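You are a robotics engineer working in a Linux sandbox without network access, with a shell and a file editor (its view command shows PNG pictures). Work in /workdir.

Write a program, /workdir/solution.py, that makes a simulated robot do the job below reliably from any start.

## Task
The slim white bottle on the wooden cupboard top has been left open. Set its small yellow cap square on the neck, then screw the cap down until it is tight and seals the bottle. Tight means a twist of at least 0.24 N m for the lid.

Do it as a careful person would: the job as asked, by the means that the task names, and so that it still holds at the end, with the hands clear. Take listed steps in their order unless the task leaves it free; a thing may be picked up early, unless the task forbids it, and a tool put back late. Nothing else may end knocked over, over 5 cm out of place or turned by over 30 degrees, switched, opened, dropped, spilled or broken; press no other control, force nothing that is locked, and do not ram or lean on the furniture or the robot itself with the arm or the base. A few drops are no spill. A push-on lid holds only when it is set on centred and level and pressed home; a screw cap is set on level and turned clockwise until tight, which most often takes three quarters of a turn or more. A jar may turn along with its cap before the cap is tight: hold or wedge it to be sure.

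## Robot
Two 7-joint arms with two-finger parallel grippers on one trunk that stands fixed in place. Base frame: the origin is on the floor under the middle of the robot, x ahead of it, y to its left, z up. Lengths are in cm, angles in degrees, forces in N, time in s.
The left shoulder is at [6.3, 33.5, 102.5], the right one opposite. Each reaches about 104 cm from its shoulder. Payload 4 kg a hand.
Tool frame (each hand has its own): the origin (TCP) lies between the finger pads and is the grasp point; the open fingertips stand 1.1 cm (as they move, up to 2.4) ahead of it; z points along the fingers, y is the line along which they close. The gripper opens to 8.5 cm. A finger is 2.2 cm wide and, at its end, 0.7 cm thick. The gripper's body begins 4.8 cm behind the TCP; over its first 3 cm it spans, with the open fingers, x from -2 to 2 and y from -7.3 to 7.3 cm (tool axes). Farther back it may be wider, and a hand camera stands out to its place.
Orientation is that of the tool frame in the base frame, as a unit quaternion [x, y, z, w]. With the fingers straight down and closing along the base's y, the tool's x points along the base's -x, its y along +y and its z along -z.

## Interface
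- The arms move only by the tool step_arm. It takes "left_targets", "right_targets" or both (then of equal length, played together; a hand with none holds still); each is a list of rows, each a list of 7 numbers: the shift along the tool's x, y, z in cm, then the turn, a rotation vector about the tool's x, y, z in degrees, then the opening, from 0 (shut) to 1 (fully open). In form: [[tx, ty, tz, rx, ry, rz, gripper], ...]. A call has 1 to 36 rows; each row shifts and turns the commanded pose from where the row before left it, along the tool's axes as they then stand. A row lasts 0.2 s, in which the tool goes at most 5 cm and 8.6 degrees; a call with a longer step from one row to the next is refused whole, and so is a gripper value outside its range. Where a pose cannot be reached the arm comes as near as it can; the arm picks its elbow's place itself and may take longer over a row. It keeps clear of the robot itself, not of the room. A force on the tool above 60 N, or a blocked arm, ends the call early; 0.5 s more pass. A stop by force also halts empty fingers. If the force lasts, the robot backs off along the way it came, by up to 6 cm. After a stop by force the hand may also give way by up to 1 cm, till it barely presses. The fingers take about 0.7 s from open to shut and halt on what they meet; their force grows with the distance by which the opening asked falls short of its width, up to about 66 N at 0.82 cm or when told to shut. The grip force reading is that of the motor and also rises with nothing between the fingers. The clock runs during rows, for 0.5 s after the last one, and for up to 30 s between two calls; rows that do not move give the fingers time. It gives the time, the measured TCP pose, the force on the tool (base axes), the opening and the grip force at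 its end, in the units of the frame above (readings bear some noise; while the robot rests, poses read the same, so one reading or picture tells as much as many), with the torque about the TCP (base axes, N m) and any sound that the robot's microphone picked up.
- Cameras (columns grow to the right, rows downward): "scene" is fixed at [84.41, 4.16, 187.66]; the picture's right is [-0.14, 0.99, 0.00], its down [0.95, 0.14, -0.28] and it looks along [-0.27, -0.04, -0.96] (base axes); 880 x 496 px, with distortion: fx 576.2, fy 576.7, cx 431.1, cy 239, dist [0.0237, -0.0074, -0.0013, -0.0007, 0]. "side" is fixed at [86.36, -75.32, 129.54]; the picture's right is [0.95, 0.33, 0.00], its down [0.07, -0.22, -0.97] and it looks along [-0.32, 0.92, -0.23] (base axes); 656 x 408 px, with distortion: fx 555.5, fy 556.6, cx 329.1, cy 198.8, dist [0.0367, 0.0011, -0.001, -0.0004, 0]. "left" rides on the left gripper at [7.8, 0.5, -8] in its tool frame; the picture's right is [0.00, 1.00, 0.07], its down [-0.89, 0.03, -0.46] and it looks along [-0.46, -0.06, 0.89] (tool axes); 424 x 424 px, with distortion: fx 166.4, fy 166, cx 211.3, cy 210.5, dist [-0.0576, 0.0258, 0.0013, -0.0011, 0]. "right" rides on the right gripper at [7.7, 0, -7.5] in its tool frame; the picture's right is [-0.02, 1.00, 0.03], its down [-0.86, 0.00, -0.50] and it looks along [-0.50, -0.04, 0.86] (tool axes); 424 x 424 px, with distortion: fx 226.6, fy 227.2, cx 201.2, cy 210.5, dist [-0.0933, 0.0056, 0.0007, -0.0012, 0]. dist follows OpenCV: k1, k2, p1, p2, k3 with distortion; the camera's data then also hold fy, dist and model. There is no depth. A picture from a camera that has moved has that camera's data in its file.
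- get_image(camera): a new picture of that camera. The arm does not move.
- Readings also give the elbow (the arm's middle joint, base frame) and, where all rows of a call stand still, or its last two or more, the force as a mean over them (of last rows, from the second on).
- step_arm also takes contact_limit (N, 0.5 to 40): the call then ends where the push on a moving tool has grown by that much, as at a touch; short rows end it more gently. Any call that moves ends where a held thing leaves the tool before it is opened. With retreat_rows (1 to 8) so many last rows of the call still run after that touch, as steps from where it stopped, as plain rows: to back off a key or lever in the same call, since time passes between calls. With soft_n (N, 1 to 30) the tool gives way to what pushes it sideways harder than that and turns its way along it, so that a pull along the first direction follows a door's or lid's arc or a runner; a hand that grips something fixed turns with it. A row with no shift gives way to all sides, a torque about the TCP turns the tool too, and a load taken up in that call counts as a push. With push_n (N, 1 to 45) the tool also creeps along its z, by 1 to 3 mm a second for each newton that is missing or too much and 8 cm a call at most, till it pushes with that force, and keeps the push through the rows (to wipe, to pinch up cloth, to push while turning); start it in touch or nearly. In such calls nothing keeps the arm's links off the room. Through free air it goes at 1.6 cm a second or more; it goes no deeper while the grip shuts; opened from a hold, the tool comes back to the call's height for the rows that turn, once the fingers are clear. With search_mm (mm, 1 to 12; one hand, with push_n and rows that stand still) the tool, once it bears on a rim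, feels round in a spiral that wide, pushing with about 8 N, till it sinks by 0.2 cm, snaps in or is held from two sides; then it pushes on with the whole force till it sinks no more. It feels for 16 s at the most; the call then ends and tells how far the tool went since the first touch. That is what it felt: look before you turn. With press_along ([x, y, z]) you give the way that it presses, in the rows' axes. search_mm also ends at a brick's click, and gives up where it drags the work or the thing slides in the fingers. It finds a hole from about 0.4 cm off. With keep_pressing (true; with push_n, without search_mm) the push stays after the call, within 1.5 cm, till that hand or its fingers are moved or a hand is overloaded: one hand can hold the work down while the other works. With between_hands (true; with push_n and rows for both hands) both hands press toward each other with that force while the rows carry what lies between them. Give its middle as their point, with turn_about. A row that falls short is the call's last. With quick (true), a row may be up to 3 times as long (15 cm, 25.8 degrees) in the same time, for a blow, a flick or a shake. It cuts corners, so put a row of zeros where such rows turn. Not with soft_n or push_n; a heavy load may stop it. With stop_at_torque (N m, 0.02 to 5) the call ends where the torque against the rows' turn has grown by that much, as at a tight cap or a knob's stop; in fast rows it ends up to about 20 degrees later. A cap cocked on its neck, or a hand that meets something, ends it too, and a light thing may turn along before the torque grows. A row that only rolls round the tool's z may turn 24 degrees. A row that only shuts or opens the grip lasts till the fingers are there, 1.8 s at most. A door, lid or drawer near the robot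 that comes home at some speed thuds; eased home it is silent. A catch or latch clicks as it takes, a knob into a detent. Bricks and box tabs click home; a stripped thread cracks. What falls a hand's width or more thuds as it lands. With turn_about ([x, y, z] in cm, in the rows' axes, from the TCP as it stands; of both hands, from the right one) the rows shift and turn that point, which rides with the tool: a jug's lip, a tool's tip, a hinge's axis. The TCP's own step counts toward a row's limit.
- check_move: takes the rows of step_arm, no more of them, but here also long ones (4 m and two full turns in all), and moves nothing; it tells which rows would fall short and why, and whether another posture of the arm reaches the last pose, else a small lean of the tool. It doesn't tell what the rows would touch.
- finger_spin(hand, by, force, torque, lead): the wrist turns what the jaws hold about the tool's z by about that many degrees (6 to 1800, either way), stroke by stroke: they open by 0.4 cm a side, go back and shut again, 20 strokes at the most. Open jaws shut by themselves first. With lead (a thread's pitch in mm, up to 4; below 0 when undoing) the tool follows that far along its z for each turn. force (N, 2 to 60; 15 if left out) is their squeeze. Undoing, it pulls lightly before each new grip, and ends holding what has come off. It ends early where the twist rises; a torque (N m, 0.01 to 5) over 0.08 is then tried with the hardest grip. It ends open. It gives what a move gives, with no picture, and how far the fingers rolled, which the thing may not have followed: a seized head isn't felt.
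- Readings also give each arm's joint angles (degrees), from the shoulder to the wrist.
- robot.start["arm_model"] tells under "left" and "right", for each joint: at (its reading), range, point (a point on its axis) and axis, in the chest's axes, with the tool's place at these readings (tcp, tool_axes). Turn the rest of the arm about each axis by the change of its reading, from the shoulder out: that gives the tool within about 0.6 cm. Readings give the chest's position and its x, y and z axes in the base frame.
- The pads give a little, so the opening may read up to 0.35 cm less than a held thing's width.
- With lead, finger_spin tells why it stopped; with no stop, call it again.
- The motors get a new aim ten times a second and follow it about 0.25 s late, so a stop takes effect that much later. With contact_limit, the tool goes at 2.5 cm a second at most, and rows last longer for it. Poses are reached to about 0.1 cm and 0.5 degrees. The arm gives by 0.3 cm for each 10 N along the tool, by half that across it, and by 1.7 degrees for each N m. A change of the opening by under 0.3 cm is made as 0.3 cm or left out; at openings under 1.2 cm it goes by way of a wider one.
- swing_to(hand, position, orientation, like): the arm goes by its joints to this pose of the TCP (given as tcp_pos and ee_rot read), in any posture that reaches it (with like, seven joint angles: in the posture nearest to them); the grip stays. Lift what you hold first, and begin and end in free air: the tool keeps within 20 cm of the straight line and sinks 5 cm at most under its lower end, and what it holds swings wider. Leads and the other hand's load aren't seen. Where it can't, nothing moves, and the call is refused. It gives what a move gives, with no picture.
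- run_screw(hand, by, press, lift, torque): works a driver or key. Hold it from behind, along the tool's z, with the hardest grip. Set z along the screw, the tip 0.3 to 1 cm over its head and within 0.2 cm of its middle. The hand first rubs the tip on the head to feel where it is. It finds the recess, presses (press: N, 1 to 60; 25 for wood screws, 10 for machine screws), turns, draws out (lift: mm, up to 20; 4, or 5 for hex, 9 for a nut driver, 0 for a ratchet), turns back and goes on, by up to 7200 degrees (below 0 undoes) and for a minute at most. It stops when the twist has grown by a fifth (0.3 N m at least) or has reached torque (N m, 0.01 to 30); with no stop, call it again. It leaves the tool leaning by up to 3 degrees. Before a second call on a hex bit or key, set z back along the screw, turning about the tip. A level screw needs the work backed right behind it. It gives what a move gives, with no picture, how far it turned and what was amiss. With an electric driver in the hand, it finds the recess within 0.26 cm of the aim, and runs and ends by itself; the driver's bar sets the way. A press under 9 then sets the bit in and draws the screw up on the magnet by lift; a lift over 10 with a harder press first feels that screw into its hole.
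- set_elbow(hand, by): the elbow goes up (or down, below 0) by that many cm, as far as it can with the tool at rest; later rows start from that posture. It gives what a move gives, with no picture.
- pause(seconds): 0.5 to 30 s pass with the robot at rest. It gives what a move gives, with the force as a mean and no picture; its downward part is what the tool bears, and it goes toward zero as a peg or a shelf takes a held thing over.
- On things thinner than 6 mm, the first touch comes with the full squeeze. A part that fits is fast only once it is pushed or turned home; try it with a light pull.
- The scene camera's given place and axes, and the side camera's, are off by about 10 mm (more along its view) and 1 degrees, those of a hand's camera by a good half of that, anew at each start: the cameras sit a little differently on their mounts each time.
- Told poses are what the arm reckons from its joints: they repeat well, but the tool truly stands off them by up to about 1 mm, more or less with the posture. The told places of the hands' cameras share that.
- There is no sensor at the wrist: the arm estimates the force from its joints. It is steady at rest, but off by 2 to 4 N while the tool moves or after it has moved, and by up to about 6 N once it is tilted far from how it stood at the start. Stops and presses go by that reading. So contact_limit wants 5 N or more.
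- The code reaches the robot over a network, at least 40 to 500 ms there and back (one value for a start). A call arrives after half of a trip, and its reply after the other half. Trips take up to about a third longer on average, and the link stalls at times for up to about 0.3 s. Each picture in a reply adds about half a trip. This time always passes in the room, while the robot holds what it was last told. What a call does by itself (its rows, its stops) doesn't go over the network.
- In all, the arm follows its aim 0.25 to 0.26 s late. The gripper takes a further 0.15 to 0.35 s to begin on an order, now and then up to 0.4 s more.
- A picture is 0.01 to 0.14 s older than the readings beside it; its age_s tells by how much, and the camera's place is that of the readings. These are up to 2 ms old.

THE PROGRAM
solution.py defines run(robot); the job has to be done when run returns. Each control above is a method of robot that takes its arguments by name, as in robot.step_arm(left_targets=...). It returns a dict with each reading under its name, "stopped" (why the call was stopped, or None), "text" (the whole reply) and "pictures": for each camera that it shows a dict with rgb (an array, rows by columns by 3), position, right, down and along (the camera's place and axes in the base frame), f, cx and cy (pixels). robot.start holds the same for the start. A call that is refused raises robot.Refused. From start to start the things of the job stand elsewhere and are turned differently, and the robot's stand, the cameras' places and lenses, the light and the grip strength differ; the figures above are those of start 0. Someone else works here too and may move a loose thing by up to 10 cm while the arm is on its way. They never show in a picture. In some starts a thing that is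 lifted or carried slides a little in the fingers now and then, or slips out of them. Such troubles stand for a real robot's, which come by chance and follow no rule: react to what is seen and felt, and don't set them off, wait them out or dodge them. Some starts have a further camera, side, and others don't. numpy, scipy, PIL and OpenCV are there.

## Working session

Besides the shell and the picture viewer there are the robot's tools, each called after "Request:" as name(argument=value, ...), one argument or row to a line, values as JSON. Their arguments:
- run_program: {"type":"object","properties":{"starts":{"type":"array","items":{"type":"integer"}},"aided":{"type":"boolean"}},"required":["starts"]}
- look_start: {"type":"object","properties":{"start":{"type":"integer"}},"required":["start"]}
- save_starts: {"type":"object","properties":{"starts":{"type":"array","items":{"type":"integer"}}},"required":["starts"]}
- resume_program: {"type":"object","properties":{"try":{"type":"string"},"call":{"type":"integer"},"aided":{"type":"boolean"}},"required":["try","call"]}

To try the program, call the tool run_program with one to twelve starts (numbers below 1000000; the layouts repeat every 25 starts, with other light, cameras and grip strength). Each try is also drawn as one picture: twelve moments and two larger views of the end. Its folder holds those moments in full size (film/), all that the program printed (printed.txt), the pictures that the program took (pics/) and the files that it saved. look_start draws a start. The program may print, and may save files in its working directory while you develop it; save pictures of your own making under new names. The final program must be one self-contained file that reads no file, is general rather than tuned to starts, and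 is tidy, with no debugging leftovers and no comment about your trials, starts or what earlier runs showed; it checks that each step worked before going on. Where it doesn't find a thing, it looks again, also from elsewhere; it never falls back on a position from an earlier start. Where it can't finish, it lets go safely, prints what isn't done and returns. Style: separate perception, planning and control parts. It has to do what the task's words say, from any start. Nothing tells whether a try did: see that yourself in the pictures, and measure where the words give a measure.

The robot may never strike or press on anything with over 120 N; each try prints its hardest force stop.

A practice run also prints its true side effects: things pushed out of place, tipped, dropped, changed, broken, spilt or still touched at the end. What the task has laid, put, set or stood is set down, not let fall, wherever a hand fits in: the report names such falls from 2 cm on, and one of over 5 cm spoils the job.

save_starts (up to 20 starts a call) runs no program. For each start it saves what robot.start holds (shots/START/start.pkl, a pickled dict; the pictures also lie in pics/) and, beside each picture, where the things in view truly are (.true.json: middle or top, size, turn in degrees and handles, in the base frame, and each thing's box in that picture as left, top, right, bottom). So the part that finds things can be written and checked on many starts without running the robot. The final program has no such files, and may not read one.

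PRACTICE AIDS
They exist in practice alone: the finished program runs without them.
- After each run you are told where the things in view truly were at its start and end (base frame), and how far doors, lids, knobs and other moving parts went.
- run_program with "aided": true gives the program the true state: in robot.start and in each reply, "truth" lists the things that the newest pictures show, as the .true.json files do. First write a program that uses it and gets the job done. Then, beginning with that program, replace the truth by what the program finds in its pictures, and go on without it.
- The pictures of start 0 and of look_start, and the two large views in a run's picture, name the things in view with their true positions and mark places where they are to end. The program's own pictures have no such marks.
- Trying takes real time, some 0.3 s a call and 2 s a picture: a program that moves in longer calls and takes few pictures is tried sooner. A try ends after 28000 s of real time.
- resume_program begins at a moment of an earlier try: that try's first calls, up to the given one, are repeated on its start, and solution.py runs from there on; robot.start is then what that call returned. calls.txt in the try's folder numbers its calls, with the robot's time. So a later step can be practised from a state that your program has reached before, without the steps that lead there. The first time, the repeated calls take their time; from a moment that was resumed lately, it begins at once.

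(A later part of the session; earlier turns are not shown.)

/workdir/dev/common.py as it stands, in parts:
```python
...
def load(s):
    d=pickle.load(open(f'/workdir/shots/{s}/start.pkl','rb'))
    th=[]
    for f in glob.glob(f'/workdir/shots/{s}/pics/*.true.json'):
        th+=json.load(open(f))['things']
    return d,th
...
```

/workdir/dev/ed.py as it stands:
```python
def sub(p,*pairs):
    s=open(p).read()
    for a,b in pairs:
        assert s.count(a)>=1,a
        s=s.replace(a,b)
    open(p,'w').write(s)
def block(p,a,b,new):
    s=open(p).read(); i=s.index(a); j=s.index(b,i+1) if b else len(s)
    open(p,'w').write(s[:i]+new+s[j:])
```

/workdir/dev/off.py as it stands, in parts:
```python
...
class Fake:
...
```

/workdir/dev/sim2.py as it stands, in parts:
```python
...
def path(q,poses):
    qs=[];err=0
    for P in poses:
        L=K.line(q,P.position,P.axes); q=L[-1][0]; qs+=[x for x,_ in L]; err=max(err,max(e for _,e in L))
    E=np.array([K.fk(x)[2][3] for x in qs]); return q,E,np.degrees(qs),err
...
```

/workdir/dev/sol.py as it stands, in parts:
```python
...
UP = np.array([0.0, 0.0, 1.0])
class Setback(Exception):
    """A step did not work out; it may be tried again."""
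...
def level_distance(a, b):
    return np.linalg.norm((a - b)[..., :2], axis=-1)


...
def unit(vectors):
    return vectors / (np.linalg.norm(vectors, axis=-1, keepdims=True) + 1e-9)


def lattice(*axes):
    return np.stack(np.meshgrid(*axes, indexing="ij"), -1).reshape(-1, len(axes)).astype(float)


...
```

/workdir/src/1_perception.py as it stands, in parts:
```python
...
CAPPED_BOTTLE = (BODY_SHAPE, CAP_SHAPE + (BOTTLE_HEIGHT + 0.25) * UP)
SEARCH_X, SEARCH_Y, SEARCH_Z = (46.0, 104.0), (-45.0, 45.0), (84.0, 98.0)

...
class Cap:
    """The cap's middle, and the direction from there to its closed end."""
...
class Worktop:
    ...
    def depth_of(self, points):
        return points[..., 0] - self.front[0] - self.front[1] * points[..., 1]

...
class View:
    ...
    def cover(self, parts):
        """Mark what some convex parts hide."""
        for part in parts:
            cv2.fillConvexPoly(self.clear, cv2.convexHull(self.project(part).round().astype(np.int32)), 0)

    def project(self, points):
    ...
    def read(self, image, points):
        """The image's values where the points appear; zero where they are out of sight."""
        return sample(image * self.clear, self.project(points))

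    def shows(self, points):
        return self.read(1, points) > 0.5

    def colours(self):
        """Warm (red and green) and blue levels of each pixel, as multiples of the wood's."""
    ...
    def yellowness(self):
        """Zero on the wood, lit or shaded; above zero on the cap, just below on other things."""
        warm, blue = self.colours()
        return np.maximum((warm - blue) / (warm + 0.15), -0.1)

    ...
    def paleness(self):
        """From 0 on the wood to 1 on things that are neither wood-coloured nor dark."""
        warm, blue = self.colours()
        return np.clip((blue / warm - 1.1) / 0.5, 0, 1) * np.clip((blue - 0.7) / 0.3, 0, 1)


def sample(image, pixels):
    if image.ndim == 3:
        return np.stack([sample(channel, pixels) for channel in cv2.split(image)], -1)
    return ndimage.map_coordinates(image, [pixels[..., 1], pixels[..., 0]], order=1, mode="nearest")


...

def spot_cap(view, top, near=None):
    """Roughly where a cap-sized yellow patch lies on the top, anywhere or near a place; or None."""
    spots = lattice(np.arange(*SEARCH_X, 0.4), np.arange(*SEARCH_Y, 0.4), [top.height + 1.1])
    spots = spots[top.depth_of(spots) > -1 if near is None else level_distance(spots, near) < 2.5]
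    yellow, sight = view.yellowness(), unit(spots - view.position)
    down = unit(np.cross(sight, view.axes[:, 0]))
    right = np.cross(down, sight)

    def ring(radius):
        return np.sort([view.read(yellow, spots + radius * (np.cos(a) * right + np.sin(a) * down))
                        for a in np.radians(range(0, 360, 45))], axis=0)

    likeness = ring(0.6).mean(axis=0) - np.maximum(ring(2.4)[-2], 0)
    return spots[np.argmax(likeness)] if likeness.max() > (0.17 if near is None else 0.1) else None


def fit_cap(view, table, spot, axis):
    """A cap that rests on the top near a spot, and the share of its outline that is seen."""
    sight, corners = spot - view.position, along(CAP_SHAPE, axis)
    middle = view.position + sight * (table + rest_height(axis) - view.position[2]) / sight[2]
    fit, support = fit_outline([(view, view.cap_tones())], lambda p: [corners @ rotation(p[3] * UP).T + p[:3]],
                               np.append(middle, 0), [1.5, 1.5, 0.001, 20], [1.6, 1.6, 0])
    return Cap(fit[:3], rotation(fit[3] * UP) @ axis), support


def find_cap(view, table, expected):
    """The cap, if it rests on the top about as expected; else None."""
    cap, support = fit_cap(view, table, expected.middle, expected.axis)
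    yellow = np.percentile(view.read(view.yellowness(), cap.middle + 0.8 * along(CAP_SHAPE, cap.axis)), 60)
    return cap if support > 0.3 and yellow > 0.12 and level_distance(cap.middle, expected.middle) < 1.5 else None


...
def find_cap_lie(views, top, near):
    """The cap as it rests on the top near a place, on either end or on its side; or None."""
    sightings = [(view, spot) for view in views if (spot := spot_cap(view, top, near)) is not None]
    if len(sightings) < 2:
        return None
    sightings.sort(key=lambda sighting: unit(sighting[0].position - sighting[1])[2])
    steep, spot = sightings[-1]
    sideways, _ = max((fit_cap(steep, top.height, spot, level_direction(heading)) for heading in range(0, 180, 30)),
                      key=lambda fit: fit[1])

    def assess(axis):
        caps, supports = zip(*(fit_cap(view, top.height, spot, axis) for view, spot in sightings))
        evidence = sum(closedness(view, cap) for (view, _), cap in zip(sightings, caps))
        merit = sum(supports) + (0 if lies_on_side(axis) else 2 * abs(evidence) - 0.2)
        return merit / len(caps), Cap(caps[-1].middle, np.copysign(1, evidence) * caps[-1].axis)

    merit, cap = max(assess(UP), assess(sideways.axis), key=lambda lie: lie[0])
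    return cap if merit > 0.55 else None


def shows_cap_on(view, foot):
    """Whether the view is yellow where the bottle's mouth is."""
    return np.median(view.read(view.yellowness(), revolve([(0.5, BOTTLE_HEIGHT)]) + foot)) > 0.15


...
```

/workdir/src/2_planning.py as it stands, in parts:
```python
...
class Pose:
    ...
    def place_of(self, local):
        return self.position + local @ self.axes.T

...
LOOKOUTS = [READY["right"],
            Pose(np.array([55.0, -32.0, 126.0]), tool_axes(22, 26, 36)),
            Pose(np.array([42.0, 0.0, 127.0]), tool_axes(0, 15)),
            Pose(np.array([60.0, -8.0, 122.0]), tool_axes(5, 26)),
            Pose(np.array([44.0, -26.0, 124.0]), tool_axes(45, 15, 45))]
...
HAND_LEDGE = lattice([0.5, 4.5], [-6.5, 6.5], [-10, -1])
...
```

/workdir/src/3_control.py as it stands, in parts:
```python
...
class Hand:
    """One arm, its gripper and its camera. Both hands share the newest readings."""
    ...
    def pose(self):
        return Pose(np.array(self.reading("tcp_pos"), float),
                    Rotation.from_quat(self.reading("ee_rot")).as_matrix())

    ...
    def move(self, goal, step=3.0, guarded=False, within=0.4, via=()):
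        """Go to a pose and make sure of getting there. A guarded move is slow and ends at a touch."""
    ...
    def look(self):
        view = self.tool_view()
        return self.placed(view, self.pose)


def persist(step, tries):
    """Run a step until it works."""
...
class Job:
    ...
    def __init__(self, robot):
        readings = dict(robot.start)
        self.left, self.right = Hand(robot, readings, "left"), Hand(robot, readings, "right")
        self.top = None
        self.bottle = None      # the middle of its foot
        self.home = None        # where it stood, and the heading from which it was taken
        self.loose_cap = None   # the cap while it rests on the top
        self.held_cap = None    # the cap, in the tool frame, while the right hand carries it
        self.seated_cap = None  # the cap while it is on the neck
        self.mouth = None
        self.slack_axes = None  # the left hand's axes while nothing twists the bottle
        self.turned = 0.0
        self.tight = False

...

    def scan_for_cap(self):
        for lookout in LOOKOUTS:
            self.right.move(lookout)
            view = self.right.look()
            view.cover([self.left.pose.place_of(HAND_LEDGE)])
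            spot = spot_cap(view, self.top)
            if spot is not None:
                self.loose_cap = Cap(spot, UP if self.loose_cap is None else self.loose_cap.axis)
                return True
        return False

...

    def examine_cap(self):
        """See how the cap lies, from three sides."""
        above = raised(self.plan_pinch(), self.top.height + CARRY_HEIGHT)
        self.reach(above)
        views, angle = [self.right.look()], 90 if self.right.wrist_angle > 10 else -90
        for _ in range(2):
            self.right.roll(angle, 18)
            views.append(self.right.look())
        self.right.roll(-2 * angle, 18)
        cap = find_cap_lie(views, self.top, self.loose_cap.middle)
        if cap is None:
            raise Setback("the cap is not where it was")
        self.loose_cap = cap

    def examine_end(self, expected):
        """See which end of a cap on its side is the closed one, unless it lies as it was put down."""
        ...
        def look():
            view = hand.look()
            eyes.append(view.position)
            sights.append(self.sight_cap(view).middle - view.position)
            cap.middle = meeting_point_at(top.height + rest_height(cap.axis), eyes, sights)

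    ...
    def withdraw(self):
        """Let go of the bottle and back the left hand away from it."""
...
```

```bash
cd /workdir/dev; cat > e.py <<'EOF'
from ed import *
V='../src/1_perception.py'; P='../src/2_planning.py'; C='../src/3_control.py'
block(V,'def spot_cap(','def fit_cap(','''def cap_spots(top, ruled_out=()):
    """The places on the top where the cap's middle may be."""
    spots = lattice(np.arange(*SEARCH_X, 0.4), np.arange(*SEARCH_Y, 0.4), [top.height + 1.1])
    for place in ruled_out:
        spots = spots[level_distance(spots, place) > 2]
    return spots[top.depth_of(spots) > -1]


def spot_cap(view, spots):
    """The spot that looks most like a cap-sized yellow patch, and how much it does."""
    yellow, sight = view.yellowness(), unit(spots - view.position)
    down = unit(np.cross(sight, view.axes[:, 0]))
    right = np.cross(down, sight)

    def ring(radius):
        return np.sort([view.read(yellow, spots + radius * (np.cos(a) * right + np.sin(a) * down))
                        for a in np.radians(range(0, 360, 45))], axis=0)

    likeness = ring(0.6).mean(axis=0) - np.maximum(ring(2.4)[-2], ring(4.0)[-2]).clip(0)
    return spots[np.argmax(likeness)], likeness.max()


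''')
sub(V,('''    sightings = [(view, spot) for view in views if (spot := spot_cap(view, top, near)) is not None]
''','''    spots, sightings = cap_spots(top), []
    for view in views:
        spot, likeness = spot_cap(view, spots[level_distance(spots, near) < 2.5])
        if likeness > FAINT_YELLOW:
            sightings.append((view, spot))
'''),
("SEARCH_X, SEARCH_Y, SEARCH_Z =","FAINT_YELLOW, CLEAR_YELLOW = 0.1, 0.2\nSEARCH_X, SEARCH_Y, SEARCH_Z ="),
('''    return cap if support > 0.3 and yellow > 0.12 and level_distance(cap.middle, expected.middle) < 1.5 else None''',
'''    in_place = level_distance(cap.middle, expected.middle) < 1.5
    return cap if in_place and support > 0.3 and yellow > FAINT_YELLOW else None'''),
("+ foot)) > 0.15","+ foot)) > FAINT_YELLOW"))
block(C,'    def scan_for_cap(','    def examine_cap(','''    def scan_for_cap(self, least):
        """Go from lookout to lookout until the cap shows clearly; tells whether anything is yellow enough."""
        sightings = []
        for lookout in LOOKOUTS:
            self.right.move(lookout)
            view = self.right.look()
            view.cover([self.left.pose.place_of(HAND_LEDGE)])
            sightings.append(spot_cap(view, cap_spots(self.top, self.empty_spots)))
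            if sightings[-1][1] > CLEAR_YELLOW:
                break
        spot, likeness = max(sightings, key=lambda sighting: sighting[1])
        axis = UP if self.loose_cap is None else self.loose_cap.axis
        self.loose_cap = Cap(spot, axis) if likeness > least else None
        return likeness > least

    def seek_cap(self):
        """Find the cap on the top, if need be with the left hand out of the way."""
        if self.scan_for_cap(CLEAR_YELLOW):
            return
        self.withdraw()
        self.empty_spots = self.empty_spots[1:]
        found = self.scan_for_cap(FAINT_YELLOW)
        persist(self.take_bottle, 3)
        if not found:
            raise (Setback if self.empty_spots else Failure)("the cap is nowhere to be seen on the top")

''')
sub(C,('''        if cap is None:
            raise Setback("the cap is not where it was")
        self.loose_cap = cap
''','''        if cap is None:
            self.empty_spots.append(self.loose_cap.middle)
            raise Setback("the cap is not where it was")
        self.loose_cap, self.empty_spots = cap, []
'''),
('''        self.held_cap = None    #''','''        self.empty_spots = []   # where the cap was just looked for in vain
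        self.held_cap = None    #'''))
EOF
python3 e.py; cd ..; ./build.sh dev; cd dev; cat > t19.py <<'EOF'
from off import *
import json,os
caps={}
R=[]
D=sorted(int(os.path.basename(d)) for d in glob.glob('/workdir/shots/*'))
def things(s): return [t for f in glob.glob(f'/workdir/shots/{s}/pics/*.true.json') for t in json.load(open(f))['things']]
for s in D:
    for t in things(s):
        if t['name']=='lid' and max(t['size'])>2.6: caps[s%25]=np.array(t['centre'])
for s in D:
    b=[t for t in things(s) if t['name'][:3]=='mic']
    if not b or s%25 not in caps: continue
    foot=np.array(b[0]['centre'])-6.65*UP; c=caps[s%25]
    d=pickle.load(open(f'/workdir/shots/{s}/start.pkl','rb')); row=dict(s=s,size=b[0]['size'][2])
    for h in ('left','right'):
        H=Hand(Fake(d),d,h); v=H.look(); P=lattice(np.arange(-3,3,.3),np.arange(-3,3,.3),[0])+c
        row['cap'+h[0]]=spot_cap(v,P)[1] if v.shows(P).mean()>.85 else np.nan
        w,bl=v.colours(); P=lattice(np.arange(-2,2,.3),np.arange(-2,2,.3),[7])+foot
        row['pale'+h[0]]=np.percentile(v.read(v.paleness(),P),60) if v.shows(P).mean()>.85 else np.nan
        row['ratio'+h[0]]=np.percentile(v.read(bl/w,P),60) if v.shows(P).mean()>.85 else np.nan
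        P=lattice(np.arange(60,85),np.arange(-15,15),[foot[2]]); P=P[v.shows(P)]
        rgb=np.median(sample(v.rgb,v.project(P)),0); row['dark'+h[0]]=rgb[0]; row['bright'+h[0]]=-rgb[0]
        raw=np.asarray(v.picture['rgb'],np.float32); row['noise'+h[0]]=-np.median(np.abs(raw-cv2.medianBlur(raw,3))[raw.sum(2)>100].mean(1)+np.random.rand()*.01)
        row['f'+h[0]]=-v.focal[0]
    R.append(row)
print(len(R),{r['size'] for r in R})
for k in list(R[0])[2:]:
    S=sorted((r[k],r['s']) for r in R if not np.isnan(r[k])); print(k,len(S),'med %.2f'%S[len(S)//2][0],*['%d:%.2f'%(s,x) for x,s in S[:7]])
EOF
python3 t19.py
```

```text
160 {13.3}
capl 37 med 0.32 219:-0.06 176:-0.03 151:-0.02 194:-0.01 201:-0.01 101:-0.01 226:0.01
palel 86 med 0.95 142:0.00 179:0.00 185:0.00 118:0.50 39:0.58 129:0.62 140:0.63
ratiol 86 med 1.57 118:1.35 39:1.39 129:1.41 140:1.42 13:1.43 9:1.43 215:1.44
darkl 160 med 143.89 39:91.04 228:95.20 134:98.31 34:99.43 238:102.58 106:103.79 109:104.98
brightl 160 med -143.77 233:-236.47 165:-214.57 123:-201.27 152:-197.95 116:-197.47 216:-197.47 167:-194.04
noisel 160 med -0.67 190:-1.01 8:-1.01 165:-1.01 108:-1.01 29:-1.01 186:-1.01 237:-1.01
fl 160 med -175.10 31:-249.10 145:-241.70 211:-236.50 18:-228.00 201:-226.30 100:-220.60 165:-214.50
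capr 150 med 0.40 109:0.18 236:0.19 32:0.23 208:0.25 29:0.26 117:0.27 16:0.28
paler 66 med 0.97 238:0.55 129:0.68 167:0.68 6:0.69 211:0.70 214:0.71 134:0.72
ratior 66 med 1.59 238:1.37 129:1.44 167:1.44 6:1.45 211:1.45 214:1.45 134:1.46
darkr 160 med 137.90 34:84.83 232:86.09 228:88.39 20:93.16 238:94.87 134:96.64 6:98.02
brightr 160 med -137.82 10:-218.72 27:-190.21 102:-187.85 110:-187.00 195:-186.77 187:-186.17 210:-184.11
noiser 160 med -0.67 111:-1.01 4:-1.01 233:-1.01 113:-1.01 39:-1.01 190:-1.01 140:-1.01
fr 160 med -174.70 119:-280.70 239:-258.70 198:-242.60 122:-237.00 0:-226.60 223:-221.20 9:-220.50
```

```bash
cd /workdir && ls && cat build.sh && wc -l src/* && cat src/0_head.py src/1_perception.py
```

```text
__pycache__
build.sh
dev
dev_list.py
pics
runs
shots
solution.py
src
start0
#!/bin/bash
cd /workdir; cat src/[0-9]_*.py > dev/sol.py; cp dev/sol.py solution.py
[ "$1" = dev ] && cat dev/tap.py >> solution.py
python3 -m py_compile solution.py
  122 src/0_head.py
  460 src/1_perception.py
  394 src/2_planning.py
  610 src/3_control.py
 1586 total
"""Set the yellow cap on the open white bottle and screw it tight.

The left hand takes the bottle from the side, stands it where the right hand can work on it from
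above, and holds it. The right hand fetches the cap, seats it on the neck and turns it until both
arms feel the twist. Then the bottle goes back to its place.

Lengths are in cm, angles in degrees, forces in N, twists in N m; places are in the base frame.
"""
import itertools
from dataclasses import dataclass

import cv2
import numpy as np
from scipy import ndimage
from scipy.optimize import least_squares
from scipy.spatial import cKDTree
from scipy.spatial.transform import Rotation

CAP_RADIUS, CAP_HEIGHT = 1.4, 1.8
BOTTLE_RADIUS, BOTTLE_HEIGHT, NECK_RADIUS = 2.4, 12.5, 1.05
FULL_OPENING = 8.5
UP = np.array([0.0, 0.0, 1.0])


class Setback(Exception):
    """A step did not work out; it may be tried again."""
    weight = 1.0


class Slip(Setback):
    """A held thing left the fingers. That is no reason to doubt the step, so it counts for little."""
    weight = 0.2


class Failure(Exception):
    """The job cannot be finished."""


# ------------------------------------------------------------------------------------------------
# Geometry
# ------------------------------------------------------------------------------------------------

def rotation(vector):
    return Rotation.from_rotvec(vector, degrees=True).as_matrix()


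def turn_between(start, goal):
    """The shortest rotation vector that takes one direction into the other."""
    return Rotation.align_vectors([goal], [start])[0].as_rotvec(degrees=True)


def tool_axes(heading, lean, roll=0.0):
    """Tool axes with the fingers leaning from straight down toward a compass heading.

    With roll 0 the hand's camera is on the underside, with roll 180 on top.
    """
    return Rotation.from_euler("ZYZ", [heading, 180 - lean, roll], degrees=True).as_matrix()


def heading_of(vector):
    return np.degrees(np.arctan2(vector[1], vector[0]))


def headed(axes, heading):
    """Leaning tool axes, swivelled to another compass heading."""
    return rotation((heading - heading_of(axes[:, 2])) * UP) @ axes


def roll_between(start, goal):
    """The part of the turn from some tool axes to others that is about the fingers' line."""
    return heading_of(rotation(turn_between(goal[:, 2], start[:, 2])) @ goal[:, 0] @ start)


def wrapped(angle):
    return (angle + 180) % 360 - 180


def level_direction(heading):
    return np.array([np.cos(np.radians(heading)), np.sin(np.radians(heading)), 0.0])


def level_distance(a, b):
    return np.linalg.norm((a - b)[..., :2], axis=-1)


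def at_height(point, height):
    return np.array([point[0], point[1], height])


def unit(vectors):
    return vectors / (np.linalg.norm(vectors, axis=-1, keepdims=True) + 1e-9)


def lattice(*axes):
    return np.stack(np.meshgrid(*axes, indexing="ij"), -1).reshape(-1, len(axes)).astype(float)


def fingertip_reach(opening):
    """How far the fingertips stand ahead of the TCP: they advance as the linkage closes."""
    return np.sqrt(5.715 ** 2 - (opening / 2 - 0.56) ** 2) - 3.264


def revolve(profile):
    """Corners of a round body about z, from (radius, height) pairs."""
    angles = np.linspace(0, 2 * np.pi, 36, endpoint=False)
    return np.array([[r * np.cos(a), r * np.sin(a), h] for r, h in profile for a in angles])


def meeting_point(origins, directions):
    """The point nearest to some rays, and its distance from the farthest of them."""
    across = [np.eye(3) - np.outer(d, d) / (d @ d) for d in directions]
    point = np.linalg.lstsq(sum(across), sum(a @ o for a, o in zip(across, origins)), rcond=None)[0]
    return point, max(np.linalg.norm(a @ (point - o)) for a, o in zip(across, origins))


def meeting_point_at(height, origins, directions):
    """The point at some height that is nearest to some rays; a short ray counts the most."""
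    across = [(np.eye(3) - np.outer(d, d) / (d @ d)) / (d @ d) for d in directions]
    pull = sum(a @ (o - height * UP) for a, o in zip(across, origins))
    return np.append(np.linalg.solve(sum(across)[:2, :2], pull[:2]), height)


# ------------------------------------------------------------------------------------------------
# Perception
# ------------------------------------------------------------------------------------------------

CAP_SHAPE = revolve([(CAP_RADIUS, -CAP_HEIGHT / 2), (CAP_RADIUS - 0.03, CAP_HEIGHT / 2 - 0.2),
                     (CAP_RADIUS - 0.2, CAP_HEIGHT / 2)])
BODY_SHAPE = revolve([(2.2, 0.0), (BOTTLE_RADIUS, 0.5), (BOTTLE_RADIUS, 8.8), (2.1, 9.6),
                      (NECK_RADIUS, 11.2)])
NECK_SHAPE = revolve([(NECK_RADIUS, 11.2), (NECK_RADIUS, BOTTLE_HEIGHT)])
MOUTH_SHAPE = revolve([(NECK_RADIUS, BOTTLE_HEIGHT)])
OPEN_BOTTLE = (BODY_SHAPE, NECK_SHAPE)
CAPPED_BOTTLE = (BODY_SHAPE, CAP_SHAPE + (BOTTLE_HEIGHT + 0.25) * UP)
FAINT_YELLOW, CLEAR_YELLOW = 0.1, 0.2
SEARCH_X, SEARCH_Y, SEARCH_Z = (46.0, 104.0), (-45.0, 45.0), (84.0, 98.0)


@dataclass
class Cap:
    """The cap's middle, and the direction from there to its closed end."""
    middle: np.ndarray
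    axis: np.ndarray

    @property
    def upright(self):
        return self.axis[2] > 0.7


@dataclass
class Worktop:
    """The cupboard top. Its front edge is x = a + b y, its right end y = a + b x, for pairs (a, b)."""
    height: float
    front: np.ndarray
    end: np.ndarray
    clutter: np.ndarray = None

    def depth_of(self, points):
        return points[..., 0] - self.front[0] - self.front[1] * points[..., 1]

    def inset_of(self, points):
        return points[..., 1] - self.end[0] - self.end[1] * points[..., 0]


def lies_on_side(axis):
    return abs(axis[2]) < 0.7


def rest_height(axis):
    return CAP_RADIUS if lies_on_side(axis) else CAP_HEIGHT / 2


def along(shape, axis):
    return shape @ rotation(turn_between(UP, axis)).T


class View:
    """A picture from a hand's camera, with the camera's corrected place and axes."""

    def __init__(self, picture, position, axes):
        self.picture, self.position, self.axes = picture, position, axes
        self.rgb = cv2.GaussianBlur(np.asarray(picture["rgb"], np.float32), (0, 0), 0.7)
        self.focal = np.array([picture["f"], picture.get("fy", picture["f"])])
        self.centre = np.array([picture["cx"], picture["cy"]])
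        self.distortion = np.array(picture.get("dist", np.zeros(5)), float)
        self.clear = np.pad(np.ones(np.subtract(self.rgb.shape[:2], 2), np.float32), 1)

    def cover(self, parts):
        """Mark what some convex parts hide."""
        for part in parts:
            cv2.fillConvexPoly(self.clear, cv2.convexHull(self.project(part).round().astype(np.int32)), 0)

    def project(self, points):
        local = (points - self.position) @ self.axes
        depth = np.maximum(local[..., 2], 1e-2)
        x, y = np.clip(local[..., 0] / depth, -5, 5), np.clip(local[..., 1] / depth, -5, 5)
        k1, k2, p1, p2, k3 = self.distortion
        r2 = np.minimum(x * x + y * y, 2.5)
        gain = 1 + r2 * (k1 + r2 * (k2 + r2 * k3))
        u = x * gain + 2 * p1 * x * y + p2 * (r2 + 2 * x * x)
        v = y * gain + 2 * p2 * x * y + p1 * (r2 + 2 * y * y)
        return np.stack([u, v], -1) * self.focal + self.centre

    def read(self, image, points):
        """The image's values where the points appear; zero where they are out of sight."""
        return sample(image * self.clear, self.project(points))

    def shows(self, points):
        return self.read(1, points) > 0.5

    def colours(self):
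        """Warm (red and green) and blue levels of each pixel, as multiples of the wood's."""
        warm, blue = self.rgb[..., :2].mean(axis=2) + 4, self.rgb[..., 2] + 4
        spots = lattice(np.arange(56, 95), np.arange(-25, 30), [np.mean(SEARCH_Z)])
        warms, blues = self.read(warm, spots), self.read(blue, spots)
        excess = warms - blues
        wood = excess > 0.5 * np.percentile(excess[excess > 0], 90) if np.any(excess > 0) else None
        if wood is None:
            return warm / warm.mean(), blue / blue.mean()
        level = np.median(warms[wood])
        return warm / level, blue / (level * np.median(blues[wood] / warms[wood]))

    def tones(self):
        """Brightness and hue, in which any two things are likely to differ."""
        warm, blue = np.log(np.add(self.colours(), 0.2))
        return np.dstack([warm, 2 * (warm - blue)])

    def yellowness(self):
        """Zero on the wood, lit or shaded; above zero on the cap, just below on other things."""
        warm, blue = self.colours()
        return np.maximum((warm - blue) / (warm + 0.15), -0.1)

    def cap_tones(self):
        """Yellowness and brightness by the light round about, which leaves edges where they are."""
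        warm, blue = self.colours()
        light = cv2.GaussianBlur(warm, (0, 0), 6) + 0.1
        return np.dstack([np.maximum((warm - blue) / light, -0.1), 0.5 * warm / light])

    def paleness(self):
        """From 0 on the wood to 1 on things that are neither wood-coloured nor dark."""
        warm, blue = self.colours()
        return np.clip((blue / warm - 1.1) / 0.5, 0, 1) * np.clip((blue - 0.7) / 0.3, 0, 1)


def sample(image, pixels):
    if image.ndim == 3:
        return np.stack([sample(channel, pixels) for channel in cv2.split(image)], -1)
    return ndimage.map_coordinates(image, [pixels[..., 1], pixels[..., 0]], order=1, mode="nearest")


def contrast(image, pixels, steps):
    """How much a grey image falls across some pixels, or how much a coloured one changes there."""
    fall = sample(image, pixels - steps) - sample(image, pixels + steps)
    return np.linalg.norm(fall, axis=-1) if image.ndim == 3 else fall


def outline(view, corners, count=80):
    """Even stations round a convex body's outline, as mixes of its corners, and their normals."""
    pixels = view.project(corners)
    first = cv2.convexHull(pixels.astype(np.float32), returnPoints=False).ravel()
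    second = np.roll(first, -1)
    sides = pixels[second] - pixels[first]
    lengths = np.linalg.norm(sides, axis=1) + 1e-9
    ends = np.cumsum(lengths)
    stations = (np.arange(count) + 0.5) / count * ends[-1]
    side = np.searchsorted(ends, stations)
    share = (ends[side] - stations) / lengths[side]
    mix = np.zeros((count, len(corners)))
    mix[np.arange(count), first[side]] += share
    mix[np.arange(count), second[side]] += 1 - share
    return mix, sides[side][:, ::-1] * [1, -1] / lengths[side, None]


def find_edges(image, pixels, normals, reach):
    """Where the contrast peaks along each normal, and how strong it is there."""
    offsets = np.arange(-reach, reach + 0.01, 0.25)
    profile = contrast(image, pixels[:, None] + offsets[:, None] * normals[:, None], normals[:, None])
    best, strength = profile.argmax(axis=1), profile.max(axis=1)
    weight = np.maximum(profile - 0.6 * strength[:, None], 0)
    weight *= np.abs(offsets - offsets[best, None]) <= 1.5
    shift = (weight * offsets).sum(axis=1) / (weight.sum(axis=1) + 1e-9)
    strength[(best == 0) | (best == len(offsets) - 1)] = 0
    return pixels + shift[:, None] * normals, strength


def fit_outline(layers, shape, guess, spread, search, bare=None):
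    """Fit a body's outline to the edges in some images.

    layers holds (view, image) pairs; the body stands out there by a contrast of about 1.
    shape(parameters) gives the corners of its convex parts; the first three parameters shift it.
    spread is how far each parameter is likely off the guess, search how far to shift at first.
    bare(points) tells which points of the guessed body nothing is in the way of.
    Returns the parameters and the share of the outline that lies on an edge.
    """
    def trace(parameters):
        traces, parts = [], shape(parameters)
        for (view, image), (index, part) in itertools.product(layers, enumerate(parts)):
            mix, normals = outline(view, part)
            keep = view.shows(mix @ part)
            for other in parts if index else []:
                hull = cv2.convexHull(view.project(other).astype(np.float32))
                keep &= [cv2.pointPolygonTest(hull, pixel, True) < 0.3 for pixel in view.project(mix @ part)]
            if bare is not None:
                keep &= bare(mix @ shape(guess)[index])
            traces.append((view, image, index, mix[keep], normals[keep]))
        return traces

    def misses(parameters, traces, edges):
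        """In pixels. The last parameter is by how much all edges lie outside the outline."""
        parts = shape(parameters[:-1])
        return np.concatenate([((view.project(mix @ parts[index]) - edge) * normals).sum(axis=1)
                               for (view, _, index, mix, normals), edge in zip(traces, edges)]) + parameters[-1]

    def softened(miss, scale):
        return np.sign(miss) * np.sqrt(np.log1p((miss / scale) ** 2))

    guess = np.asarray(guess, float)
    shifts = lattice(*(np.linspace(-s, s, 17 if s else 1) for s in search))
    score = -0.5 * ((shifts / np.maximum(search, 1e-6)) ** 2).sum(axis=1)
    for view, image, index, mix, normals in trace(guess):
        pixels = view.project(mix @ shape(guess)[index] + shifts[:, None])
        score += np.clip(contrast(image, pixels, 2 * normals), -0.5, 0.5).sum(axis=1)
    expected, spread = np.append(guess, 0), np.append(spread, 0.5)
    parameters = expected.copy()
    parameters[:3] += shifts[np.argmax(score)]

    for reach in (6, 4, 3, 3):
        traces, parts = trace(parameters[:-1]), shape(parameters[:-1])
        edges, strengths = zip(*(find_edges(image, view.project(mix @ parts[index]), normals, reach)
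                                 for view, image, index, mix, normals in traces))
        trust = np.clip((np.concatenate(strengths) - 0.06) / 0.1, 0, 1)
        parameters = parameters + least_squares(
            lambda change: np.append(0.6 * trust * softened(misses(parameters + change, traces, edges), reach / 4),
                                     (parameters + change - expected) / spread),
            np.zeros(len(parameters))).x
    on_edge = (np.abs(misses(parameters, traces, edges)) < 1) & (trust > 0.3)
    return parameters[:-1], on_edge.sum() / max(len(on_edge), 1)


def pad_shape(opening, side):
    """Corners of one finger's pad, in the tool frame."""
    tip, arc = fingertip_reach(opening), np.radians([0, 30, 60, 90])
    rim = [*zip(0.63 + 0.45 * np.sin(arc), 0.45 - 0.45 * np.cos(arc)), (1.08, 3.6)]
    return np.array([[sign * x, side * (opening / 2 + depth), tip - back]
                     for x, back in rim for sign in (-1, 1) for depth in (0, 0.67)])


def gripper_parts(opening):
    """The convex parts of the gripper that stand in its own camera's view, in the tool frame."""
    half, tip = opening / 2, fingertip_reach(opening)
    finger = [(1.1, half, tip), (1.1, half + 0.9, tip), (1.1, half, tip - 4), (1.4, half + 1.9, tip - 3.4)]
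    links = [(2, half, tip - 4), (2, half + 1.6, tip - 3.8), (1.6, half + 3.2, tip - 5.2), (2, 0.6, -7),
             (2, 0.6, -10), (2, half + 3.2, -10)]
    palm = [(2, -1, -4.8), (2, 4, -4.8), (3.8, -1, -9), (3.8, 4, -9)]
    return [np.array([(sign * x, side * y, z) for x, y, z in part for sign in (-1, 1)])
            for part in (finger, links, palm) for side in (-1, 1)]


def find_mount_error(views, opening):
    """The turn and shift that put a camera where it sees its own open fingers from.

    The views are given in the tool frame, and so is the result. Unclear views correct nothing.
    """
    def stands_free(points):
        return fingertip_reach(opening) - points[:, 2] < np.where(points[:, 0] > 0, 0.9, 3.0)

    pads, eye = [pad_shape(opening, side) for side in (-1, 1)], views[0].position
    layers = [(view, (view.rgb[..., 2] - 2 * view.rgb[..., 0]) / 120) for view in views]
    error, support = fit_outline(
        layers, lambda p: [(pad + p[:3] - eye) @ rotation(p[3:]) + eye for pad in pads],
        np.zeros(6), [0.6] * 3 + [0.3] * 3, [1.7] * 3, stands_free)
    return (rotation(error[3:]), -error[:3]) if support > 0.4 else (np.eye(3), np.zeros(3))


def cap_spots(top, ruled_out=()):
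    """The places on the top where the cap's middle may be."""
    spots = lattice(np.arange(*SEARCH_X, 0.4), np.arange(*SEARCH_Y, 0.4), [top.height + 1.1])
    for place in ruled_out:
        spots = spots[level_distance(spots, place) > 2]
    return spots[top.depth_of(spots) > -1]


def spot_cap(view, spots):
    """The spot that looks most like a cap-sized yellow patch, and how much it does."""
    yellow, sight = view.yellowness(), unit(spots - view.position)
    down = unit(np.cross(sight, view.axes[:, 0]))
    right = np.cross(down, sight)

    def ring(radius):
        return np.sort([view.read(yellow, spots + radius * (np.cos(a) * right + np.sin(a) * down))
                        for a in np.radians(range(0, 360, 45))], axis=0)

    likeness = ring(0.6).mean(axis=0) - np.maximum(ring(2.4)[-2], ring(4.0)[-2]).clip(0)
    return spots[np.argmax(likeness)], likeness.max()


def fit_cap(view, table, spot, axis):
    """A cap that rests on the top near a spot, and the share of its outline that is seen."""
    sight, corners = spot - view.position, along(CAP_SHAPE, axis)
    middle = view.position + sight * (table + rest_height(axis) - view.position[2]) / sight[2]
    fit, support = fit_outline([(view, view.cap_tones())], lambda p: [corners @ rotation(p[3] * UP).T + p[:3]],
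                               np.append(middle, 0), [1.5, 1.5, 0.001, 20], [1.6, 1.6, 0])
    return Cap(fit[:3], rotation(fit[3] * UP) @ axis), support


def find_cap(view, table, expected):
    """The cap, if it rests on the top about as expected; else None."""
    cap, support = fit_cap(view, table, expected.middle, expected.axis)
    yellow = np.percentile(view.read(view.yellowness(), cap.middle + 0.8 * along(CAP_SHAPE, cap.axis)), 60)
    in_place = level_distance(cap.middle, expected.middle) < 1.5
    return cap if in_place and support > 0.3 and yellow > FAINT_YELLOW else None


def closedness(view, cap):
    """Evidence that the cap's axis points to its closed end: the open end has a dark part within its rim."""
    facing, warm = unit(view.position - cap.middle) @ cap.axis, view.colours()[0]
    end, spokes = cap.middle + np.sign(facing) * CAP_HEIGHT / 2 * cap.axis, along(revolve([(1, 0)]), cap.axis)
    inside, rim = (view.read(warm, end + np.multiply.outer(radii, spokes))
                   for radii in ([0.3, 0.55, 0.8], [1.0, 1.15, 1.3]))
    dark, bright = np.percentile(inside, [7, 93])
    evenness = dark / (min(bright, np.percentile(rim.max(axis=0), 70)) + 1e-9)
    return facing * np.clip(evenness - 0.78, -0.15, 0.15)


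def find_cap_lie(views, top, near):
    """The cap as it rests on the top near a place, on either end or on its side; or None."""
    spots, sightings = cap_spots(top), []
    for view in views:
        spot, likeness = spot_cap(view, spots[level_distance(spots, near) < 2.5])
        if likeness > FAINT_YELLOW:
            sightings.append((view, spot))
    if len(sightings) < 2:
        return None
    sightings.sort(key=lambda sighting: unit(sighting[0].position - sighting[1])[2])
    steep, spot = sightings[-1]
    sideways, _ = max((fit_cap(steep, top.height, spot, level_direction(heading)) for heading in range(0, 180, 30)),
                      key=lambda fit: fit[1])

    def assess(axis):
        caps, supports = zip(*(fit_cap(view, top.height, spot, axis) for view, spot in sightings))
        evidence = sum(closedness(view, cap) for (view, _), cap in zip(sightings, caps))
        merit = sum(supports) + (0 if lies_on_side(axis) else 2 * abs(evidence) - 0.2)
        return merit / len(caps), Cap(caps[-1].middle, np.copysign(1, evidence) * caps[-1].axis)

    merit, cap = max(assess(UP), assess(sideways.axis), key=lambda lie: lie[0])
    return cap if merit > 0.55 else None


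def shows_cap_on(view, foot):
    """Whether the view is yellow where the bottle's mouth is."""
    return np.median(view.read(view.yellowness(), revolve([(0.5, BOTTLE_HEIGHT)]) + foot)) > FAINT_YELLOW


def measure_cap(views, guess, hinge):
    """The cap, held or on the neck, near a guess from which it may have tipped about hinge."""
    corners = along(CAP_SHAPE, guess.axis)
    fits = [fit_outline([(view, view.cap_tones()[..., 0])],
                        lambda p: [corners @ rotation(hinge * p[3]).T + p[:3]],
                        np.append(guess.middle, 0), [0.3, 0.3, 0.3, 5], [0.8] * 3) for view in views]
    middle, miss = meeting_point([view.position for view in views],
                                 [fit[:3] - view.position for view, (fit, _) in zip(views, fits)])
    if miss > 0.3 or min(support for _, support in fits) < 0.25:
        raise Setback("the cap is not seen where it should be")
    return Cap(middle, rotation(hinge * fits[0][0][3]) @ guess.axis)


def measure_mouth(views, guess):
    """The middle of the held bottle's mouth, from the mouth's rim, the neck and the shoulder."""
    parts = [part - BOTTLE_HEIGHT * UP for part in (MOUTH_SHAPE, NECK_SHAPE, BODY_SHAPE)]
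    fits = [fit_outline([(view, view.tones())], lambda p: [part + p for part in parts], guess,
                        [0.5] * 3, [1.0] * 3, lambda points: points[:, 2] > guess[2] - 3.3) for view in views]
    middle, miss = meeting_point([view.position for view in views],
                                 [fit - view.position for view, (fit, _) in zip(views, fits)])
    if miss > 0.3 or min(support for _, support in fits) < 0.25:
        raise Setback("the bottle's mouth is not seen where it should be")
    return middle


def bottle_likeness(view, feet):
    """How much a view looks like a slim pale upright body at each place, up to 1."""
    pale = 2 * view.paleness() - 1
    sideways = unit(np.cross(feet - view.position, UP))
    nearer = np.cross(sideways, UP)

    def band(side, heights=(1.5, 4, 6.5, 9)):
        return np.mean([view.read(pale, feet + side * sideways + h * UP) for h in heights], axis=0)

    body = np.minimum(band(-1.3) - band(-3.5), band(1.3) - band(3.5))
    foot = view.read(pale, feet + 1.2 * nearer + 0.5 * UP) - view.read(pale, feet + 4.2 * nearer)
    neck = band(0, (10.5, 11.5)) - (band(-2.8, (12,)) + band(2.8, (12,)) + band(0, (15.5,))) / 3
    return 0.3 * body + 0.1 * foot + 0.1 * neck


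def fit_bottle(views, parts, guess, search):
    """The middle of the bottle's foot, if the bottle stands near the guess; else None."""
    layers = [(view, view.tones()) for view in views]
    for _ in range(2):
        foot, support = fit_outline(layers, lambda p: [part + p for part in parts], guess, search, search)
        if level_distance(foot, guess) < 1.2:
            break
        guess = at_height(foot, guess[2])
    return foot if support > 0.48 and all(shows_bottle(view, foot) for view in views) else None


def measure_bottle_tilt(view, parts, foot, pivot, hinge):
    """How far the carried bottle has swung about the line between the pads; 0 if that is not seen."""
    def shape(p):
        return [(part + foot - pivot) @ rotation(p[3] * hinge).T + pivot + p[:3] for part in parts]

    layers = [(view, view.tones())]
    fit, support = max((fit_outline(layers, shape, [0, 0, -0.2, tilt], [0.3, 0.3, 0.7, 10], [0.4, 0.4, 1.0])
                        for tilt in (0, -12, 12)), key=lambda fit: fit[1])
    return fit[3] if support > 0.62 else 0.0


def shows_bottle(view, foot):
    """Whether the view is whiter than wood where the bottle's shoulder should be."""
    warm, blue = view.colours()
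    return np.median(view.read(blue / warm, revolve([(1.3, 8), (1.3, 9), (1.3, 10)]) + foot)) > 1.18


def find_bottle(views, parts):
    """The middle of the standing bottle's foot, where two or more views agree on it; else None."""
    feet = lattice(np.arange(*SEARCH_X), np.arange(*SEARCH_Y), np.arange(*SEARCH_Z))
    likeness = np.array([bottle_likeness(view, feet) for view in views])
    best = np.argmax(likeness.sum(axis=0) + 2 * np.sort(likeness, axis=0)[-2])
    witnesses = [view for view, score in zip(views, likeness[:, best]) if score > 0.35]
    return fit_bottle(witnesses, parts, feet[best], [1.5, 1.5, 1.5]) if len(witnesses) > 1 else None


def find_front_edge(views, table):
    """The line along which the wood ends and the cupboard's painted front begins."""
    lines = lattice(np.arange(40, 66, 0.25), np.arange(-0.25, 0.25, 0.01))
    ys = np.arange(-25.0, 35.0, 2.0)
    points = np.stack(np.broadcast_arrays(lines[:, :1] + lines[:, 1:] * ys, ys, table - 1.8), -1)
    step, score = np.array([0.7, 0, 0]), 0
    for view in views:
        pale = view.paleness()
        score += (view.read(pale, points - step) - view.read(pale, points + step)).mean(axis=1)
    return lines[np.argmax(score)]


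def find_right_end(views, bottle, slant):
    """The seam, to the right of the bottle, where the cupboard top meets the next one."""
    lines = lattice(np.arange(SEARCH_Y[0], bottle[1] - 1, 0.25), slant + np.linspace(-0.03, 0.03, 7))
    lines[:, 0] -= lines[:, 1] * bottle[0]
    xs = np.arange(60.0, 95.0, 1.5)
    points = np.stack(np.broadcast_arrays(xs, lines[:, :1] + lines[:, 1:] * xs, bottle[2]), -1)
    score = 0
    for view in views:
        tones = sample(view.tones(), view.project(points + lattice([0], [-0.7, 0, 0.7], [0])[:, None, None]))
        score += np.percentile(np.linalg.norm(np.diff(tones, axis=0), axis=3).sum(axis=0), 30, axis=1)
    return lines[np.argmax(score)] if score.max() > 0.06 * len(views) else np.array([SEARCH_Y[0], 0])


def find_clutter(views, top, bottle):
    """Spots on the top where no view shows bare wood, other than the bottle's own."""
    xs, ys = np.arange(*SEARCH_X), np.arange(*SEARCH_Y)
    spots = lattice(xs, ys, [top.height + 2]).reshape(len(xs), len(ys), 3)
    inside, beyond = top.depth_of(spots) > 2, top.inset_of(spots) < 0
    bare, other = np.zeros_like(inside), np.zeros_like(inside)
    for view in views:
        warm, blue = view.colours()
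        blueness, seen = view.read(blue / warm, spots), inside & view.shows(spots)
        covered = np.zeros_like(seen)
        for board in (seen & beyond, seen & ~beyond):
            covered |= board & (blueness > 1.25 * (np.percentile(blueness[board], 30) if board.sum() > 300 else 1))
        bare |= seen & ~ndimage.binary_dilation(covered)
        unexplained = np.ones_like(warm)
        hull = cv2.convexHull(view.project(revolve([(3.6, -0.9), (3.6, 14.5)]) + bottle).astype(np.int32))
        cv2.fillConvexPoly(unexplained, hull, 0)
        other |= covered & (view.read(unexplained, spots) > 0.5)
    return spots[ndimage.binary_opening(other & ~bare, np.ones((2, 2)))] - 2 * UP


def find_worktop(side_view, top_views, bottle):
    front = find_front_edge(top_views, bottle[2])
    top = Worktop(bottle[2], front, find_right_end(top_views, bottle, -front[1]))
    top.clutter = find_clutter([side_view, *top_views], top, bottle)
    return top
```

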